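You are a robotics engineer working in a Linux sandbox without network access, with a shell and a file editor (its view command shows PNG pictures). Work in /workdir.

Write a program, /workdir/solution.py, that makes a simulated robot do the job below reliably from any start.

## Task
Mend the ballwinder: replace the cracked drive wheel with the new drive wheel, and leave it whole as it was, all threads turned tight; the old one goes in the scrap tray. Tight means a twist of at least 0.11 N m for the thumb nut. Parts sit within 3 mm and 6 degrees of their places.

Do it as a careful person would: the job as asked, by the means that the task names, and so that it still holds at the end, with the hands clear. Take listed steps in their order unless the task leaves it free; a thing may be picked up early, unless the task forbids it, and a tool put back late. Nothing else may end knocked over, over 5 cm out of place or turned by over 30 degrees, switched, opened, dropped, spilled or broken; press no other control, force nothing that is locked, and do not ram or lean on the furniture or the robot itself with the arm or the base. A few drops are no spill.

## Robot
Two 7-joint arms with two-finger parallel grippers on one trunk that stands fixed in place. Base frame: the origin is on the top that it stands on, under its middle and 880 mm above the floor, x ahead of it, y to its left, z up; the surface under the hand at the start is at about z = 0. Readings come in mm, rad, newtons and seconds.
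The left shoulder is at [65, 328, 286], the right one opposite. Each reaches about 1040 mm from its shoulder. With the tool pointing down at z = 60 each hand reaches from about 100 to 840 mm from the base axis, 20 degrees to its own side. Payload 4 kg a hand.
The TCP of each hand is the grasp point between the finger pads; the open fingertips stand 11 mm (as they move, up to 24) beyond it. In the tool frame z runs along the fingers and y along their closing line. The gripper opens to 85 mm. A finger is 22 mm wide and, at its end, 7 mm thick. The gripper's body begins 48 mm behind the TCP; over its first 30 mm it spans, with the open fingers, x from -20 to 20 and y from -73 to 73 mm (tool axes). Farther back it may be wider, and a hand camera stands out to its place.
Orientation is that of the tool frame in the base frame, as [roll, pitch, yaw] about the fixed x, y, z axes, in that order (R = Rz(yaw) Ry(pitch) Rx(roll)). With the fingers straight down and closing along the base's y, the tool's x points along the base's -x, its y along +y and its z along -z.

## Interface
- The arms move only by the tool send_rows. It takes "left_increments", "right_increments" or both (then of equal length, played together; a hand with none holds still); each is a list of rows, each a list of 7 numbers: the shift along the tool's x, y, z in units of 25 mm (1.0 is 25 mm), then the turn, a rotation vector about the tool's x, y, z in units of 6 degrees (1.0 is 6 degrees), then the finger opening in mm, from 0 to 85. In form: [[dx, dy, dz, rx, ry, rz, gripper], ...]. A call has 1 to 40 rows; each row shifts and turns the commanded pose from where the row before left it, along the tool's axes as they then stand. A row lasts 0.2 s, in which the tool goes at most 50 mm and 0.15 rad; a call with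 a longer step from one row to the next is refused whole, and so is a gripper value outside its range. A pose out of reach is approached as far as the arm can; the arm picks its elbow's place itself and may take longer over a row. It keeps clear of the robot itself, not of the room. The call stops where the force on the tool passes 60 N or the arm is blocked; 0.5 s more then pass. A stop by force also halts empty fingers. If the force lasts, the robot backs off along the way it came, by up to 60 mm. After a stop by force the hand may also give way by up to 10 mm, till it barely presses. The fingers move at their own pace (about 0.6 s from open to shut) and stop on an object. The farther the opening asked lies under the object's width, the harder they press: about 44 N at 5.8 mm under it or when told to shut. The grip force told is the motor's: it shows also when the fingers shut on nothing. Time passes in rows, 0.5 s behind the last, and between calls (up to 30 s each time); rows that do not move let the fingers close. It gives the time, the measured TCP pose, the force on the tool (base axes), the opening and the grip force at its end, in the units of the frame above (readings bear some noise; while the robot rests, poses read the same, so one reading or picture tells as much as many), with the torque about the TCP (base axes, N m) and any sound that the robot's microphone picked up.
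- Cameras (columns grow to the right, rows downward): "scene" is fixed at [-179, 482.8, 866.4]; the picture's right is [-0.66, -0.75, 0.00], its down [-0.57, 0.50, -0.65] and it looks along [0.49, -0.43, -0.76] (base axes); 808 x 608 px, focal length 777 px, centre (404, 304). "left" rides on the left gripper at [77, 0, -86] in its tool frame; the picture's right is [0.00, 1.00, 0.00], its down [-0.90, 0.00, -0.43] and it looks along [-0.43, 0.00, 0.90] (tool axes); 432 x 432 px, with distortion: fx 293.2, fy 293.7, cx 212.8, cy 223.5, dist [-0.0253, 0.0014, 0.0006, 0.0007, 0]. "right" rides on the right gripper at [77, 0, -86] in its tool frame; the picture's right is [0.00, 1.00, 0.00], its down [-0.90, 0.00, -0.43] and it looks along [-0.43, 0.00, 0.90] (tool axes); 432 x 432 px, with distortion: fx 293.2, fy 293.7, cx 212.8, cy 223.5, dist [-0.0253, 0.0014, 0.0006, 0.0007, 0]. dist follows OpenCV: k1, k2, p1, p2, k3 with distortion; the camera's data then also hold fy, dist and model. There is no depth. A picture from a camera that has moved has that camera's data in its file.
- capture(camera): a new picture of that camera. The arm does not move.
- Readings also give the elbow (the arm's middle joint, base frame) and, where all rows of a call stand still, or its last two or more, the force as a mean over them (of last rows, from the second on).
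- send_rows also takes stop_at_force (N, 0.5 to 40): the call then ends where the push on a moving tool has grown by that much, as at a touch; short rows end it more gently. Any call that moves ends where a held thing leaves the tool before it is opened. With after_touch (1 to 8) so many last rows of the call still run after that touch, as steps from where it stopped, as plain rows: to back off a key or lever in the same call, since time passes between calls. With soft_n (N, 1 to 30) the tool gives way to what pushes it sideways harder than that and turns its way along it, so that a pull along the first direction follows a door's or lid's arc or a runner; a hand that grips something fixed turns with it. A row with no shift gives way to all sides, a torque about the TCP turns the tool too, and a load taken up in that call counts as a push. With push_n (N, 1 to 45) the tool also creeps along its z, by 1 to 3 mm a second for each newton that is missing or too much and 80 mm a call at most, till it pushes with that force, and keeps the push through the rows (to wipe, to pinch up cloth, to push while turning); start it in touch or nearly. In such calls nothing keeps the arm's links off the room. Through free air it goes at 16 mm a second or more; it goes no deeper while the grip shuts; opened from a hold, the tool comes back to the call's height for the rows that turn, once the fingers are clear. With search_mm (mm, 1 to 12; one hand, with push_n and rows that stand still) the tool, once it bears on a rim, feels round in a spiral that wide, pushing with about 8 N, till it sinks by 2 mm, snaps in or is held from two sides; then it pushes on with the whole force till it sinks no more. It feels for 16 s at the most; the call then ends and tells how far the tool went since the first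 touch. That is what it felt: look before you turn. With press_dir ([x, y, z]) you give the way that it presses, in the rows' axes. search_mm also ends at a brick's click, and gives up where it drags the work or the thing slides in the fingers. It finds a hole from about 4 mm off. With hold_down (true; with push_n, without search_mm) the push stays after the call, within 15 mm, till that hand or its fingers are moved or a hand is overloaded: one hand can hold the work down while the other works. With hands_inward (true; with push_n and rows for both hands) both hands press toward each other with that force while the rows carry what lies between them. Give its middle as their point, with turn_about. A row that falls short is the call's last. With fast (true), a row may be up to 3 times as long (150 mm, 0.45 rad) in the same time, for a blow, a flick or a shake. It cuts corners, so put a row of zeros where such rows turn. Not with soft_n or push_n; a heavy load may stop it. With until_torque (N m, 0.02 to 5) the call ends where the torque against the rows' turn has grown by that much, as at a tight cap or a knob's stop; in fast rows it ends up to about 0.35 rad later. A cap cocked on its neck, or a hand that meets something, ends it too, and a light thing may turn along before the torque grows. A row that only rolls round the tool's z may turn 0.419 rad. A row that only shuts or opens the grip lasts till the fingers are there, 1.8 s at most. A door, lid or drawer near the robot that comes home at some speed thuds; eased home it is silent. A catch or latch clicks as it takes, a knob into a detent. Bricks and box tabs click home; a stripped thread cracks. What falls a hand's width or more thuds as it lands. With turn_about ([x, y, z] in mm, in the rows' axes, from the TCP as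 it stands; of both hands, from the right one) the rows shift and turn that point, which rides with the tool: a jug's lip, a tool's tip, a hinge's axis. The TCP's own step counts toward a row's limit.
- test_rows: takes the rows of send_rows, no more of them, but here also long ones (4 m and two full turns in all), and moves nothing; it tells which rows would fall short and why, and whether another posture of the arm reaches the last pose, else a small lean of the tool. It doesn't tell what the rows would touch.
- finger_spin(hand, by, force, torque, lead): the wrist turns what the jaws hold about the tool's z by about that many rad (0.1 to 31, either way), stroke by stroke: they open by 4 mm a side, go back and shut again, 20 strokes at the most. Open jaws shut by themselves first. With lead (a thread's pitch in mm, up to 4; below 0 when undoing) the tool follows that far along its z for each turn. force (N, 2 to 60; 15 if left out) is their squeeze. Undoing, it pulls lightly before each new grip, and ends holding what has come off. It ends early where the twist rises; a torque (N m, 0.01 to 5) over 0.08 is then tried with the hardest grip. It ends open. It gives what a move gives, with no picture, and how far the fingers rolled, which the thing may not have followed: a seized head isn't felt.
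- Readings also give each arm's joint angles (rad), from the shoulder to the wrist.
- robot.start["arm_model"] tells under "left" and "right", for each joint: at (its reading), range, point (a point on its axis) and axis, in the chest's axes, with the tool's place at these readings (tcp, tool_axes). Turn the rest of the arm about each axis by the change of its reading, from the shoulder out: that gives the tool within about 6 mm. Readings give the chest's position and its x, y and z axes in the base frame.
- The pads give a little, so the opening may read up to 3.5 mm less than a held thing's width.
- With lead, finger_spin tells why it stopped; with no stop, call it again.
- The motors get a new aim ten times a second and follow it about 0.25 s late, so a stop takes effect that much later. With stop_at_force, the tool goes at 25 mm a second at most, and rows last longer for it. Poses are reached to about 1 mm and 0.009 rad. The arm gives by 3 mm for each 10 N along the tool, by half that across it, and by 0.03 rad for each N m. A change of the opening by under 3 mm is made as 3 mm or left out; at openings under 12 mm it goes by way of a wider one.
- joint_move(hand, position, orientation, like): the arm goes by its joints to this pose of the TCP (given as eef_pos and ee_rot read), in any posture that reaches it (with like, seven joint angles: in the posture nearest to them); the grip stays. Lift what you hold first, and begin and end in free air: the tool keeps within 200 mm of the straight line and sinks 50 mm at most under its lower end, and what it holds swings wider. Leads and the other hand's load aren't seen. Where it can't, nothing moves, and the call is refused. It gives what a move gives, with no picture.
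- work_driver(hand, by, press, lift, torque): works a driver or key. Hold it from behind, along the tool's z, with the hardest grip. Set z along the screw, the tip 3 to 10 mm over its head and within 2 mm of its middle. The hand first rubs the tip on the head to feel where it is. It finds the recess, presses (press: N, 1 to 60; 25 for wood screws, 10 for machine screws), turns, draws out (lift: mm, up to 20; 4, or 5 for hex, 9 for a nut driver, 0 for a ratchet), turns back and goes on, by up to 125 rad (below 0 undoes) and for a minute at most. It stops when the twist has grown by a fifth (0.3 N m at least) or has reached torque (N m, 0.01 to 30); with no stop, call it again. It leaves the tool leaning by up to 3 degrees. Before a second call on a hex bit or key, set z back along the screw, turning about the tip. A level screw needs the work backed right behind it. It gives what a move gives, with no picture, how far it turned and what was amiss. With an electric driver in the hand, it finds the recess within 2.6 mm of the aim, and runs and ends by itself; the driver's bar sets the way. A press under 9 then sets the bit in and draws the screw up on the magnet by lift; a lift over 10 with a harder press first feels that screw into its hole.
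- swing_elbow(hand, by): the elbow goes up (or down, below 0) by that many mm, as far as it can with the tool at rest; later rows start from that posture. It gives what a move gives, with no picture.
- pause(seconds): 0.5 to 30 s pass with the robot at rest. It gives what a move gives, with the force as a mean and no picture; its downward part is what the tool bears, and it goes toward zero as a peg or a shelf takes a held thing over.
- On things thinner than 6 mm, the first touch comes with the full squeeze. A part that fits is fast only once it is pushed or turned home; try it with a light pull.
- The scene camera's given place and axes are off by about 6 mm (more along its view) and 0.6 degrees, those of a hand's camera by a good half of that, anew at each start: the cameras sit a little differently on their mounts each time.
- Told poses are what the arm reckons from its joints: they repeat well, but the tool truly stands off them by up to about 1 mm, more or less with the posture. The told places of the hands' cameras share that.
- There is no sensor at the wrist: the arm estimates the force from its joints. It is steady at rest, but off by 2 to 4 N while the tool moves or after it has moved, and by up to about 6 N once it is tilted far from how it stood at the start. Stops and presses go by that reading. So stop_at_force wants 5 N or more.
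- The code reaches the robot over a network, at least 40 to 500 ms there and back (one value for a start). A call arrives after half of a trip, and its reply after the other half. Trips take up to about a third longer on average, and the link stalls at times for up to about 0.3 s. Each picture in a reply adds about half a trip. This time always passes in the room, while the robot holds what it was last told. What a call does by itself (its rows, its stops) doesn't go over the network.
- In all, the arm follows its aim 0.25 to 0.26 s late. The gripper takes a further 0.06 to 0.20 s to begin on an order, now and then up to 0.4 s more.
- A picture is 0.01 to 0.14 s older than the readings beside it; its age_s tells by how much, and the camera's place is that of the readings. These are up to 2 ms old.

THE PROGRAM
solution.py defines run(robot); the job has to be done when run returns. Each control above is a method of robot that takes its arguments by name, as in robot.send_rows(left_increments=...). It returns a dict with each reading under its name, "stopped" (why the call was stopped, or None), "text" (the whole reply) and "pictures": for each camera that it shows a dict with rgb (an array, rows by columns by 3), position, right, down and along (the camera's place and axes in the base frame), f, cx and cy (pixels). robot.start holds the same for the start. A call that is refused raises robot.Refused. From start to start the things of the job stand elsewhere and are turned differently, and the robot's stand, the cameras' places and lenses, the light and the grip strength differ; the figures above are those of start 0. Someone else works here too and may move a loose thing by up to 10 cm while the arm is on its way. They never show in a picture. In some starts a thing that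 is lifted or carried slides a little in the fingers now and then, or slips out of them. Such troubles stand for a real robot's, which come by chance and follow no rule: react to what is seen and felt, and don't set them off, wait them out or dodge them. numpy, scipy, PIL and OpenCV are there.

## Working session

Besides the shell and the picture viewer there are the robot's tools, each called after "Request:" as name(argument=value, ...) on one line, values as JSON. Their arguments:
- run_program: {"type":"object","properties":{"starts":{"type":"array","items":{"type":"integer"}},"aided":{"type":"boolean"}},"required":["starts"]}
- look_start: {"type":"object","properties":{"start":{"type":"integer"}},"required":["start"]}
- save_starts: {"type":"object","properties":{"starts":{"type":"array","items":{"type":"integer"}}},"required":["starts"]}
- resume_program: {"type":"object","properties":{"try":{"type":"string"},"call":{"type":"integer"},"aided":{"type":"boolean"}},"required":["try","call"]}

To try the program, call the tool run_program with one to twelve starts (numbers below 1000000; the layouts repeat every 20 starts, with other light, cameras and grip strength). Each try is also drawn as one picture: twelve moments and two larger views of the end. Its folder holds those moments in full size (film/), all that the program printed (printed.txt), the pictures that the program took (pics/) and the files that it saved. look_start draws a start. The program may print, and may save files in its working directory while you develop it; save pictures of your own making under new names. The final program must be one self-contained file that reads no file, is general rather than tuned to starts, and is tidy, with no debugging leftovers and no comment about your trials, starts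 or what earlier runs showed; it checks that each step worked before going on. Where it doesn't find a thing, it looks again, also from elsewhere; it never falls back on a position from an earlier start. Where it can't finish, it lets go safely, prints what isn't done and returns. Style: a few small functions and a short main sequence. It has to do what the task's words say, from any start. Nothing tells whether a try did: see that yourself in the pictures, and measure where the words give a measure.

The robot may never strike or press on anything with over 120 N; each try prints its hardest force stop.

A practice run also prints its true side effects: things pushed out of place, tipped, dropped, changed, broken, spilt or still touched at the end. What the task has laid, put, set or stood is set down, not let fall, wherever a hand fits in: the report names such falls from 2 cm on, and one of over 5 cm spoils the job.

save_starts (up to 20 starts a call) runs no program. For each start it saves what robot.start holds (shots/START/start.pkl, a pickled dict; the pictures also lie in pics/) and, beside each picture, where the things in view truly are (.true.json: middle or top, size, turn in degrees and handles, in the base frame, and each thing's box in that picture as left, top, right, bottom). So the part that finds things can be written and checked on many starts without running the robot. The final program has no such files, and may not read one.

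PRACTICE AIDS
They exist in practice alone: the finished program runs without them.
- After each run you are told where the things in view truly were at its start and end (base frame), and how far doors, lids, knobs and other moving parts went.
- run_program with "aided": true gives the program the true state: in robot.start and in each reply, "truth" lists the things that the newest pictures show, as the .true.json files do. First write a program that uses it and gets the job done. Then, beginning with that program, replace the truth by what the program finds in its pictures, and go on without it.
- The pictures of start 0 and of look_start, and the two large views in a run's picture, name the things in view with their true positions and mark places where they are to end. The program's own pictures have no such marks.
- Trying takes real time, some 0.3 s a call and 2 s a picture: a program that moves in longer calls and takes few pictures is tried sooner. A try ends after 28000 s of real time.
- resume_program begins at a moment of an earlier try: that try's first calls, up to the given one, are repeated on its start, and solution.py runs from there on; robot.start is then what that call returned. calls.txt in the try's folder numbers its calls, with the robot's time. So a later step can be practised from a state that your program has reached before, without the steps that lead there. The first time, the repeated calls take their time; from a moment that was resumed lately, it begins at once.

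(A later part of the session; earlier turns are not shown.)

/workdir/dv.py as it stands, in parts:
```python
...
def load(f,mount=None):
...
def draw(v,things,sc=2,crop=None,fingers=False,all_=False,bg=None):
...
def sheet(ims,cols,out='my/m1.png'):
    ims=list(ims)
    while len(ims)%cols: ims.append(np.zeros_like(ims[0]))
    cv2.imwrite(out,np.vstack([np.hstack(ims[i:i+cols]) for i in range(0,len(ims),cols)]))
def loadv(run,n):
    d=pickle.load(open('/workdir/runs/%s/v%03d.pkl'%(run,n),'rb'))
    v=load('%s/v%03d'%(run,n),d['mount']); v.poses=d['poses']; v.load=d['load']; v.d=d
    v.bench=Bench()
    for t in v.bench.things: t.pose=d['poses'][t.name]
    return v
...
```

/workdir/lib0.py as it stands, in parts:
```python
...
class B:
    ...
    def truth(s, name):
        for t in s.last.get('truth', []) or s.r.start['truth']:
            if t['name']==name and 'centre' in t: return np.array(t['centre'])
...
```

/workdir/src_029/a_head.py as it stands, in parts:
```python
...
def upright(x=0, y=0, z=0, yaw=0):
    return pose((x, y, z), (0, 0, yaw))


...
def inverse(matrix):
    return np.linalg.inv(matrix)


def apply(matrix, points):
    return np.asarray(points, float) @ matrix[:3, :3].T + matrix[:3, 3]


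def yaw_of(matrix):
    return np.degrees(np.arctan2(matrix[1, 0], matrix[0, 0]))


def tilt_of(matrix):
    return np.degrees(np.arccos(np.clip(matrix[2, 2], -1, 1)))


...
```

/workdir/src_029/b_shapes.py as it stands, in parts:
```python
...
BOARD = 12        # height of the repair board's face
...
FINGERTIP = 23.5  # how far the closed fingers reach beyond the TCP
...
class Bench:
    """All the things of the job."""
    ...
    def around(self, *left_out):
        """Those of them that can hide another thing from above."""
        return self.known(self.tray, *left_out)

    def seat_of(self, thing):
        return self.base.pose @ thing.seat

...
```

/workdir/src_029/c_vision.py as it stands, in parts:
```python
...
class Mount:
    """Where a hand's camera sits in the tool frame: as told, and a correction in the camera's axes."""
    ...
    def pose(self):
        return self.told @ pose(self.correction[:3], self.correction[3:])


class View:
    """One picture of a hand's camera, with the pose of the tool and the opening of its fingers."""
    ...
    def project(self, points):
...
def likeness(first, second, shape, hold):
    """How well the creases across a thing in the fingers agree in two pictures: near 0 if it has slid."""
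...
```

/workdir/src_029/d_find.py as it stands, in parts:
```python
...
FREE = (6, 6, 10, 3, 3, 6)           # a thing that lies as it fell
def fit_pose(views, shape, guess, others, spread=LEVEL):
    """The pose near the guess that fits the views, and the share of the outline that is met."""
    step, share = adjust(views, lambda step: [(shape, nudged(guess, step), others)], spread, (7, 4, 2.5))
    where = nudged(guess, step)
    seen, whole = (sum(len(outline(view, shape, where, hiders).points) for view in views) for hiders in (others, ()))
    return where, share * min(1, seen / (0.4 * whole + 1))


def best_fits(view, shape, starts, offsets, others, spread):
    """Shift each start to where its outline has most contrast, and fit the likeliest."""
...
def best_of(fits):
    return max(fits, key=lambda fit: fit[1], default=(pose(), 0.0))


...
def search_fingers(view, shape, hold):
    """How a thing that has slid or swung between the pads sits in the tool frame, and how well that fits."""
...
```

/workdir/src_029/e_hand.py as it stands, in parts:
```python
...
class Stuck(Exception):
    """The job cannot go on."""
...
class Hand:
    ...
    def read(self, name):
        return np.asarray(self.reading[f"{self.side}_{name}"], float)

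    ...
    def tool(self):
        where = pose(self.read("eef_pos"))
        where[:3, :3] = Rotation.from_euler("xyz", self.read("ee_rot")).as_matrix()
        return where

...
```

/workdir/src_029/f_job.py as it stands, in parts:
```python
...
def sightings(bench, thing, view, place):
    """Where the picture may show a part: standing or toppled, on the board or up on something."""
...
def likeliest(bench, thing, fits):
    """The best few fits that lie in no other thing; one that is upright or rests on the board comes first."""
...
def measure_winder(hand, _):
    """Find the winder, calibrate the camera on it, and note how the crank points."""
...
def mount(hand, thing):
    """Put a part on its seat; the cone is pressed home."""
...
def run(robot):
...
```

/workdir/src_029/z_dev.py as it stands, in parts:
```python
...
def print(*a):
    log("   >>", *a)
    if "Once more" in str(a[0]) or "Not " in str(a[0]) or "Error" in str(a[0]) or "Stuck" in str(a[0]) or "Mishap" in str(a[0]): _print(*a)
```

```bash
cd /workdir && cat fp.py | head -30; cat sf.py | head -60; cat sl.py | head -40
```

```text
# offline: sightings on recorded lookout views, then a free fit over several views
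import sys
exec(open('dv.py').read()); exec(open('src/e_hand.py').read()); exec(open('src/f_job.py').read())
TN = {"base": "ballwinder base", "scrap tray": "scrap tray", "cracked wheel": "cracked drive wheel", "new wheel": "drive wheel",
      "bridge": "winder bridge", "cone": "winder cone", "crank": "winder crank", "thumb nut": "thumb nut"}
CEN = {"base": (35, 0, 59.5), "scrap tray": (0, 0, 13), "cracked wheel": (0, 0, 13), "new wheel": (0, 0, 13), "bridge": (0, 0, 5),
       "cone": (0, 0, 45), "crank": (16.8, 0, 25), "thumb nut": (0, 0, 11.5)}
def test(run,ns,name,near=None):
    vs=[loadv(run,n) for n in ns]; b=vs[0].bench; t=[t for t in b.things if t.name==name][0]
    tr=vs[0].truth[TN[name]]; t0=time.time()
    place=upright(*(near if near is not None else vs[0].tool[:2,3]),BOARD,90)
    fits=likeliest(b,t,sightings(b,t,vs[0],place)); t1=time.time()
    f1=fits
    for k in range(2,len(vs)+1): fits=likeliest(b,t,[fit_pose(vs[:k],t.shape,w,b.around(t),FREE) for w,_ in fits])
    if fits: fits[0]=fit_pose(vs,t.shape,fits[0][0],b.around(t),FREE)
    d=lambda f:'%.2f %s t%.0f'%(f[1],np.round(apply(f[0],CEN[name])-tr['centre']).astype(int),tilt_of(f[0]))
    good=lambda f: np.linalg.norm(apply(f[0],CEN[name])-tr['centre'])<4 and abs(tilt_of(f[0])-tr['tilt'])<15
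    print(run,name,'true tilt',tr['tilt'],'n',len(fits),'%.0f+%.0fs'%(t1-t0,time.time()-t1),'| first',d(f1[0]) if f1 else None,'| best',d(fits[0]) if fits else None,'| rival',next((d(f) for f in fits if not good(f)),None),flush=True)
    return [draw(v,[(t.shape,fits[0][0],b.around(t))],1) for v in vs] if fits else []
if __name__=='__main__':
    ims=test('023_start120',(14,15,17),'crank')+test('023_start121',(14,15,17),'crank')+test('023_start123',(24,25,27),'bridge')
    for n in ('thumb nut','crank','cone','cracked wheel'): test('023_start123',(24,25,28),n)
    for n in ('thumb nut','cone','bridge','cracked wheel'): test('023_start120',(14,17,18),n)
    for n in ('thumb nut','crank','cone','bridge','cracked wheel'): test('022_start125',(3,2,4),n) if 0 else None
from dv import *
from sl import TN
CEN = {"cracked wheel": (0, 0, 13), "new wheel": (0, 0, 13), "bridge": (0, 0, 5),"cone": (0, 0, 45), "crank": (16.8, 0, 25), "thumb nut": (0, 0, 11.5)}
ims=[]
for r,n in [('019_start108',43),('019_start108',45),('019_start108',47),('019_start108',50),('019_start106',51),('019_start102',43),('018_start0',59),('018_start0',60),('018_start14',60),('018_start7',60),('018_start14',66),('018_start14',74),('018_start0',25),('019_start103',38),('019_start103',33),('019_start103',51)]:
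    v=loadv(r,n); t=[t for t in v.bench.things if t.name==v.load]
    if not t: print(r,n,'no load'); continue
    t=t[0]; t0=time.time()
    h,s=search_fingers(v,t.shape,inverse(v.tool)@t.pose); w=v.tool@h; tr=v.truth[TN[t.name]]
    print(r,n,t.name,'%.2f'%s,'tilt %.0f true %d'%(tilt_of(w),tr['tilt']),apply(w,CEN[t.name])-tr['centre'],'%.1fs'%(time.time()-t0))
    ims.append(draw(v,[(t.shape,w,[])],1,crop=(215,290,140)))
sheet(ims,6)
for s in (102,103,104,105,106):
    n=len(glob.glob('runs/019_start%d/v*.pkl'%s))
    for k in (n-1,n):
        v=loadv('019_start%d'%s,k); b=v.bench; o=[]
        for t in (b.base,b.new_wheel,b.bridge,b.cone,b.crank,b.nut):
            g=b.seat_of(t) if t.seat is not None else t.pose
            w,sh=fit_pose([v],t.shape,g,b.around(t)); o.append('%s %.2f %.1f'%(t.name[:5],sh,apart(w,g))+(' %.1f'%wrapped(yaw_of(w)-yaw_of(g)) if t is b.crank else ''))
        print(s,k,' | '.join(o))
from dv import *
import re
TN = {"cracked wheel": "cracked drive wheel", "new wheel": "drive wheel","bridge": "winder bridge", "cone": "winder cone", "crank": "winder crank", "thumb nut": "thumb nut"}
def creases(v):
    rgb=cv2.GaussianBlur(v.rgb.astype(np.float32),(0,0),1.0)
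    g=np.abs(cv2.Sobel(np.log(rgb+15),cv2.CV_32F,0,1)).sum(axis=2)
    g=np.sqrt(g)
    return g-cv2.blur(g,(1,13))
def spots(v,t,where):
    px=np.mgrid[0:432:2,0:432].reshape(2,-1).T.astype(float)
    m=np.zeros(len(px),bool)
    for p in t.shape:
        m|=covered(px,v.project(apply(where,p.points)),2)
    px=px[m]; return px[v.clear(px)].astype(int)
def compare(a,b,px):
    A,B=creases(a),creases(b)
    return np.array([np.corrcoef(A[px[:,1],px[:,0]],B[np.clip(px[:,1]+s,0,431),px[:,0]])[0,1] for s in range(-8,9)])
def pairs(run):
    L=open('runs/%s/log.txt'%run).read().splitlines(); ref=None
    for l in L:
        m=re.match(r'\s*\d+ v(\d+) (glimpse|check_hold) (\w+ ?\w*?) (?:\d|old)',l)
        if not m: continue
        n=int(m[1])
        if m[2]=='glimpse': ref=(n,m[3])
        elif ref and ref[1]==m[3]: yield ref[0],n,m[3]
if __name__=='__main__':
  for run in sys.argv[1:]:
    out=[]
    for r,n,name in pairs(run):
        a,b=loadv(run,r),loadv(run,n); t=[t for t in a.bench.things if t.name==name][0]
        c=compare(a,b,spots(a,t,t.pose))
        ta,tb=a.truth.get(TN[name]),b.truth.get(TN[name])
        d=apply(inverse(b.tool),tb['centre'])-apply(inverse(a.tool),ta['centre'])
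        out.append('%s%d %.2f/%d%s'%(name[:3],n,c[8],c.argmax()-8,' [%s t%d]'%(np.round(d),tb['tilt']) if np.linalg.norm(d)>1.8 else ''))
    print(run,' | '.join(out))
```

```bash
cd /workdir && cat > off.py <<'E'
# offline: views of an unaided try from its pics
exec(open('/workdir/fp.py').read().split('def test')[0])
import json
def tool_of(r,h):
    T=np.eye(4); T[:3,:3]=Rotation.from_euler('xyz',r[h+'_ee_rot']).as_matrix(); T[:3,3]=r[h+'_eef_pos']; return T
class Try:
    def __init__(s,run):
        s.run=run; st=pickle.load(open('/workdir/shots/%s/start.pkl'%run.split('start')[1],'rb'))
        s.mount=Mount(st['pictures']['right'],tool_of(st,'right')); s.bench=Bench(); s.side='right'; s.sign=-1; s.load=None
        s.ns=[int(f.split('/')[-1][:3]) for f in sorted(glob.glob('/workdir/runs/%s/pics/*right.png'%run))][1:]
        s.queue=s.ns[:4]; measure_winder(s,None)
    def view(s,n,opening=85):
        p=json.load(open('/workdir/runs/%s/pics/%03d_right.json'%(s.run,n))); p['rgb']=cv2.imread('/workdir/runs/%s/pics/%03d_right.png'%(s.run,n))[...,::-1]
        cam=Mount(p,np.eye(4)).told
        v=View(p,cam@inverse(s.mount.told),opening,s.mount); v.rgb=np.ascontiguousarray(p['rgb']); v.name=str(n); return v
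    def look_from(s,*a):
        if not s.queue: raise Stuck('no more')
        return s.view(s.queue.pop(0))
E
cat > o1.py <<'E'
exec(open('off.py').read())
h=Try('030_start316'); b=h.bench
for t in (b.nut,b.crank,b.cone): t.pose=b.board@t.berth
vs=[h.view(n) for n in (144,147,149)]
t=b.bridge; true=upright(316,105,32,115)
ims=[]
for v in vs:
    w,s=fit_pose([v],t.shape,true,b.around(t),FREE); print(s,w[:3,3],yaw_of(w),tilt_of(w)); ims.append(draw(v,[(t.shape,w,b.around(t))],2,crop=(*v.project(w[:3,3]),100)))
print(fit_pose(vs,t.shape,true,b.around(t),FREE)[1])
for n in (137,139,142):
    v=h.view(n); w,s=fit_pose([v],t.shape,true,b.around(t),FREE); print(s,w[:3,3],yaw_of(w),tilt_of(w)); ims.append(draw(v,[(t.shape,w,b.around(t))],2,crop=(*v.project(w[:3,3]),100)))
sheet(ims,3)
place=upright(*vs[0].tool[:2,3],BOARD,90)
for w,s in likeliest(b,t,sightings(b,t,vs[0],place))[:6]: print('%.2f'%s,w[:3,3],yaw_of(w),tilt_of(w))
E
python3 o1.py
```

```text
0.5131578947368421 [317.08 104.86  32.38] 115.3754616741378 0.6464229813367215
0.6153846153846154 [317.43 104.91  33.09] 115.63740283892507 0.7137199140535266
0.686046511627907 [316.33 106.86  35.26] 115.20340432376778 1.3505495245390955
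0.6007905138339921
0.8470588235294118 [316.24 105.18  32.54] 115.2088950192826 0.5356791181019719
0.6952380952380952 [315.95 105.35  35.17] 115.65754017145436 2.0868625492287154
0.6293103448275862 [316.55 103.54  36.69] 114.85684383600439 4.4415090341518395
0.50 [317.19 105.39  34.36] 115.23175902825825 0.10391507161179782
0.50 [317.23 105.45  34.59] 115.09772028307955 0.27776950425009095
0.50 [317.15 105.3   34.07] 115.36189983247347 0.29116384020423736
0.48 [316.87 104.01  29.01] 115.6264107835278 1.7248264444033898
0.43 [275.48 163.35  85.25] 0.16265402496600073 0.4035817763347265
```

View /workdir/my/m1.png

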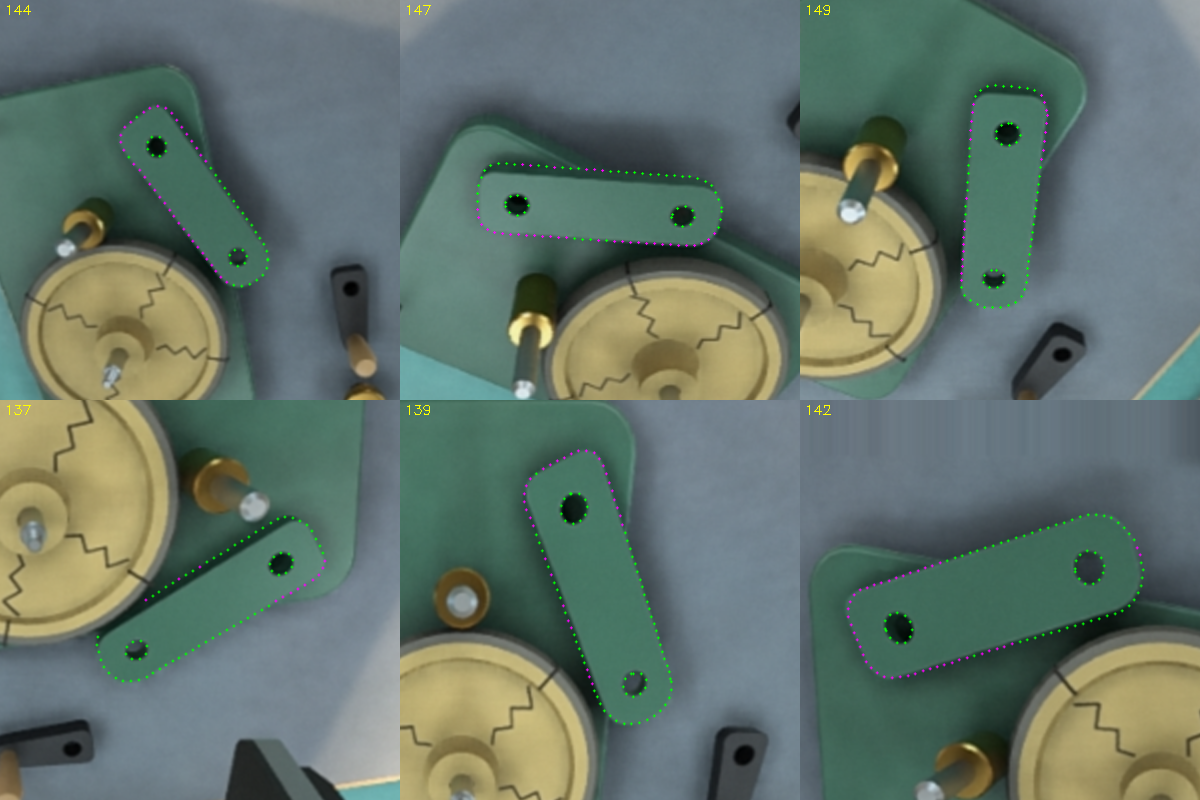

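```bash
cd /workdir && cat > o2.py <<'E'
exec(open('off.py').read())
h=Try('030_start317'); b=h.bench
for t in (b.nut,b.crank,b.cone): t.pose=b.board@t.berth
ims=[]
for t,n0,ns,op,p in ((b.cone,286,(289,294),29,b.board@b.cone.berth),(b.crank,97,(101,),20,b.seat_of(b.crank))):
    a=h.view(n0,op); w,s=fit_pose([a],t.shape,p,b.around(t)); hold=inverse(a.tool)@w; print(t.name,s,hold[:3,3])
    ims.append(draw(a,[(t.shape,w,[])],2,crop=(215,290,140)))
    for n in ns:
        v=h.view(n,op); l=likeness(a,v,t.shape,hold); hh,s=search_fingers(v,t.shape,hold)
        print(n,'like %.2f share %.2f'%(l,s),hh[:3,3]-hold[:3,3],'tilt',tilt_of(v.tool@hh),v.tool[:3,3])
        ims.append(draw(v,[(t.shape,v.tool@hh,[])],2,crop=(215,290,140)))
sheet(ims,3)
E
python3 o2.py
```

```text
cone 0.9710144927536232 [ 1.9   1.43 65.13]
289 like 0.03 share 0.50 [-33.25   0.24  -7.14] tilt 55.02213757018533 [251.63 106.52 189.94]
294 like 0.05 share 0.49 [-0.38  0.36  5.36] tilt 9.307842355548637 [ 398.3  -117.29  112.02]
crank 0.5977011494252874 [23.55  1.28 26.47]
101 like -0.03 share 0.41 [ 4.55  0.39 -0.31] tilt 53.08589464520024 [397.83   8.55  73.45]
```

View /workdir/my/m1.png

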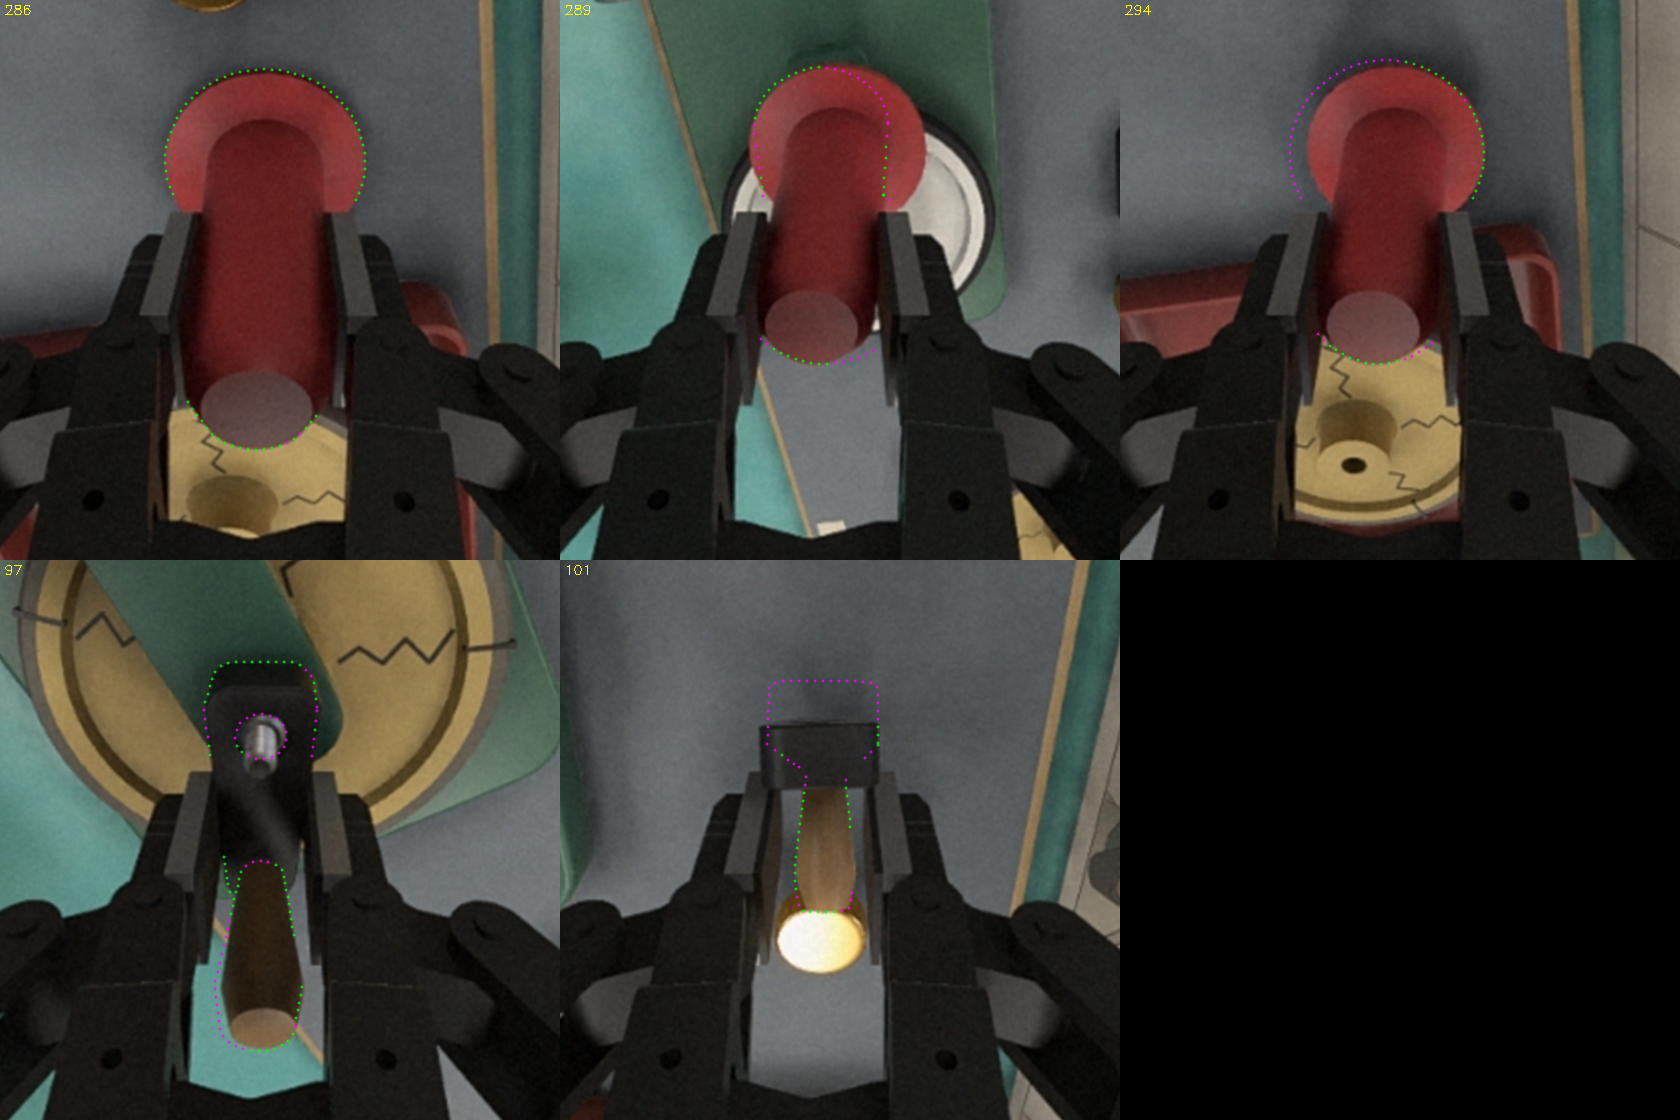

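```bash
cd /workdir && cat > o3.py <<'E'
exec(open('off.py').read())
h=Try('030_start317'); b=h.bench
for t in (b.nut,b.crank,b.cone): t.pose=b.board@t.berth
cases=[]
for t,n0,ns,op,p in ((b.cone,286,(289,294),29,b.board@b.cone.berth),(b.crank,97,(101,),20,b.seat_of(b.crank))):
    a=h.view(n0,op); w,s=fit_pose([a],t.shape,p,b.around(t)); hold=inverse(a.tool)@w
    for n in ns: cases.append((t,h.view(n,op-2),hold,None))
for r,n in [('019_start108',43),('019_start108',45),('019_start108',47),('019_start108',50),('019_start106',51),('019_start102',43),('018_start0',59),('018_start0',60),('018_start14',60),('018_start7',60),('018_start14',66),('018_start14',74),('018_start0',25),('019_start103',38),('019_start103',33),('019_start103',51)]:
    v=loadv(r,n); t=[t for t in v.bench.things if t.name==v.load]
    if t: cases.append((t[0],v,inverse(v.tool)@t[0].pose,v.truth[TN[t[0].name]]))
def sf(view, shape, hold, swings, leans, spread):
    view = copy.copy(view)
    view.tool = inverse(upright(*apply(view.tool, (0, 0, FINGERTIP - 4)), yaw_of(view.tool))) @ view.tool
    starts = [pose(turn=(lean, swing, 0)) @ view.tool @ hold for swing in swings for lean in leans]
    offsets = np.array([(x, 0, -z) for x in range(-12, 13, 2) for z in range(0, 27, 2)], float)
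    where, share = best_of(best_fits(view, shape, starts, offsets, (), spread))
    return inverse(view.tool) @ where, share
ims=[]
for t,v,hold,tr in cases:
    o=[]
    for cfg in ((range(-55,56,5),(0,),(2,.3,2,.01,4,.01)),(range(-80,81,5),(0,),(2,1.5,2,2,4,.01)),(range(-80,81,5),(-5,0,5),(2,1,2,2,4,.01))):
        hh,s=sf(v,t.shape,hold,*cfg); w=v.tool@hh
        o.append('%.2f t%3.0f %s'%(s,tilt_of(w),np.round(apply(w,CEN[t.name])-(tr['centre'] if tr else apply(v.tool@hold,CEN[t.name])),0)))
    print('%-18s %-9s'%(v.name,t.name[:9]),'true',tr and tr['tilt'],' | '.join(o))
    ims.append(draw(v,[(t.shape,w,[])],1,crop=(215,290,140)))
sheet(ims,6)
E
python3 o3.py; grep -h -E "slipped|did not get|left the|swung|SLID" runs/0{16,18,19,20,21,22}_*/log.txt | cut -c1-150
```

```text
289                cone      true None 0.51 t 55 [  1.   4. -12.] | 0.99 t  4 [  1.  -3. -21.] | 0.99 t  4 [  1.  -4. -22.]
294                cone      true None 0.50 t 55 [  1.   4. -12.] | 1.00 t  4 [  0.  -3. -20.] | 1.00 t  4 [  0.  -3. -20.]
101                crank     true None 0.70 t 50 [  0. -11.  -7.] | 0.72 t 64 [  1. -16. -28.] | 0.72 t 64 [  1. -16. -28.]
019_start108/v043  cone      true 30 0.68 t 38 [  0.  -0. -10.] | 0.93 t 30 [ 2. -2. -2.] | 0.92 t 30 [ 2. -2. -2.]
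019_start108/v045  cone      true 37 0.72 t 40 [-1. -1. -4.] | 0.91 t 35 [ 1. -0.  3.] | 0.94 t 35 [ 1. -0.  3.]
019_start108/v047  cone      true 43 0.91 t 40 [1. 6. 9.] | 0.90 t 42 [-0.  0.  1.] | 0.94 t 42 [1. 2. 3.]
019_start108/v050  cone      true 47 0.91 t 45 [-1.  2.  2.] | 0.94 t 45 [-1.  2.  3.] | 0.94 t 45 [0. 1. 3.]
019_start106/v051  cone      true 0 1.00 t  1 [-0.  0.  1.] | 1.00 t  0 [-0.  0.  0.] | 1.00 t  0 [-0.  0.  0.]
019_start102/v043  cone      true 0 0.94 t  2 [ 0. -0. -1.] | 0.94 t  2 [-0. -0. -1.] | 0.94 t  2 [-0. -0. -1.]
018_start0/v059    crank     true 22 0.83 t 21 [-1. -0. -0.] | 0.88 t 20 [-0. -0. -1.] | 0.89 t 20 [-0. -0. -1.]
018_start0/v060    crank     true 21 0.93 t 18 [-1. -1. -1.] | 0.89 t 49 [-6. -9.  5.] | 0.89 t 49 [-6. -9.  5.]
018_start14/v060   crank     true 0 0.79 t  3 [ 1. -1. -1.] | 0.74 t  2 [ 1. -0. -1.] | 0.74 t  2 [ 1. -0. -1.]
018_start7/v060    crank     true 0 0.71 t  7 [-1. -2. -0.] | 0.73 t  3 [-0. -1. -0.] | 0.73 t  3 [-0. -1. -0.]
018_start14/v066   thumb nut true 0 0.97 t  1 [ 0. -1. -3.] | 1.00 t 20 [-1. -3. -4.] | 1.00 t  5 [ 0. -1. -3.]
018_start14/v074   thumb nut true 0 0.97 t  3 [ 1.  1. -2.] | 1.00 t 25 [-0. -2. -3.] | 1.00 t  5 [ 1.  1. -2.]
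018_start0/v025    bridge    true 1 0.87 t  1 [0. 1. 2.] | 0.89 t  2 [0. 1. 2.] | 0.89 t  2 [0. 1. 2.]
019_start103/v038  bridge    true 0 0.77 t  1 [-1. -1. -1.] | 0.77 t  1 [-1. -1. -1.] | 0.76 t  1 [-1. -1. -1.]
019_start103/v033  new wheel true 0 1.00 t  0 [ 0. -0. -1.] | 1.00 t  0 [ 0. -0. -1.] | 1.00 t  0 [ 0. -0. -1.]
 1080     send ['stopped in row 2 (right hand): the held thing left the tool; the commanded pose is now the measured one'] stopped in row 2 (right han
  265     send ['stopped in row 12 (right hand): the held thing left the tool; the commanded pose is now the measured one'] stopped in row 12 (right h
  653     send ['stopped in row 2 (right hand): the held thing left the tool; the commanded pose is now the measured one'] stopped in row 2 (right han
  571     send ['stopped in row 2 (right hand): the held thing left the tool; the commanded pose is now the measured one'] stopped in row 2 (right han
  339     send ['stopped in row 1 (right hand): the held thing left the tool; the commanded pose is now the measured one'] stopped in row 1 (right han
   >> Once more: the right hand did not get where it was sent.
  652     send ['stopped in row 2 (right hand): the held thing left the tool; the commanded pose is now the measured one'] stopped in row 2 (right han
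  171 v007 follow_slide SLID thumb nut err[-0.   0.   1.5] tilt 0
  216 v022 follow_slide SLID bridge err[ 1.1 -1.9  1.2] yaw-0.3 tilt 0
  219 v022 follow_slide SLID bridge err[0.3 0.3 1.8] yaw+1.4 tilt 0
  320     send ['stopped in row 5 (right hand): the held thing left the tool; the commanded pose is now the measured one'] stopped in row 5 (right han
  213 v022 follow_slide SLID bridge err[-0.2 -0.4  1.6] yaw+0.0 tilt 0
  223 v022 follow_slide SLID bridge err[0.3 0.7 0.9] yaw-0.3 tilt 0
  251 v022 follow_slide SLID bridge err[ 0.2 -0.2  0.4] yaw+0.3 tilt 0
  428 v052 follow_slide SLID crank err[-1.1 -2.9 -0.7] yaw-1.0 TILT3 tilt 0
  213 v022 follow_slide SLID bridge err[ 0.4 -0.2  1.6] yaw+0.0 tilt 0
  230 v022 follow_slide SLID bridge err[-0.5 -0.6  0.6] yaw+0.1 tilt 0
  233 v022 follow_slide SLID bridge err[-0.3  1.   0.8] yaw+0.2 tilt 0
  216 v022 follow_slide SLID bridge err[ 0.6 -1.3  0.3] yaw-0.1 tilt 0grep: runs/021_*/log.txt: No such file or directory
```

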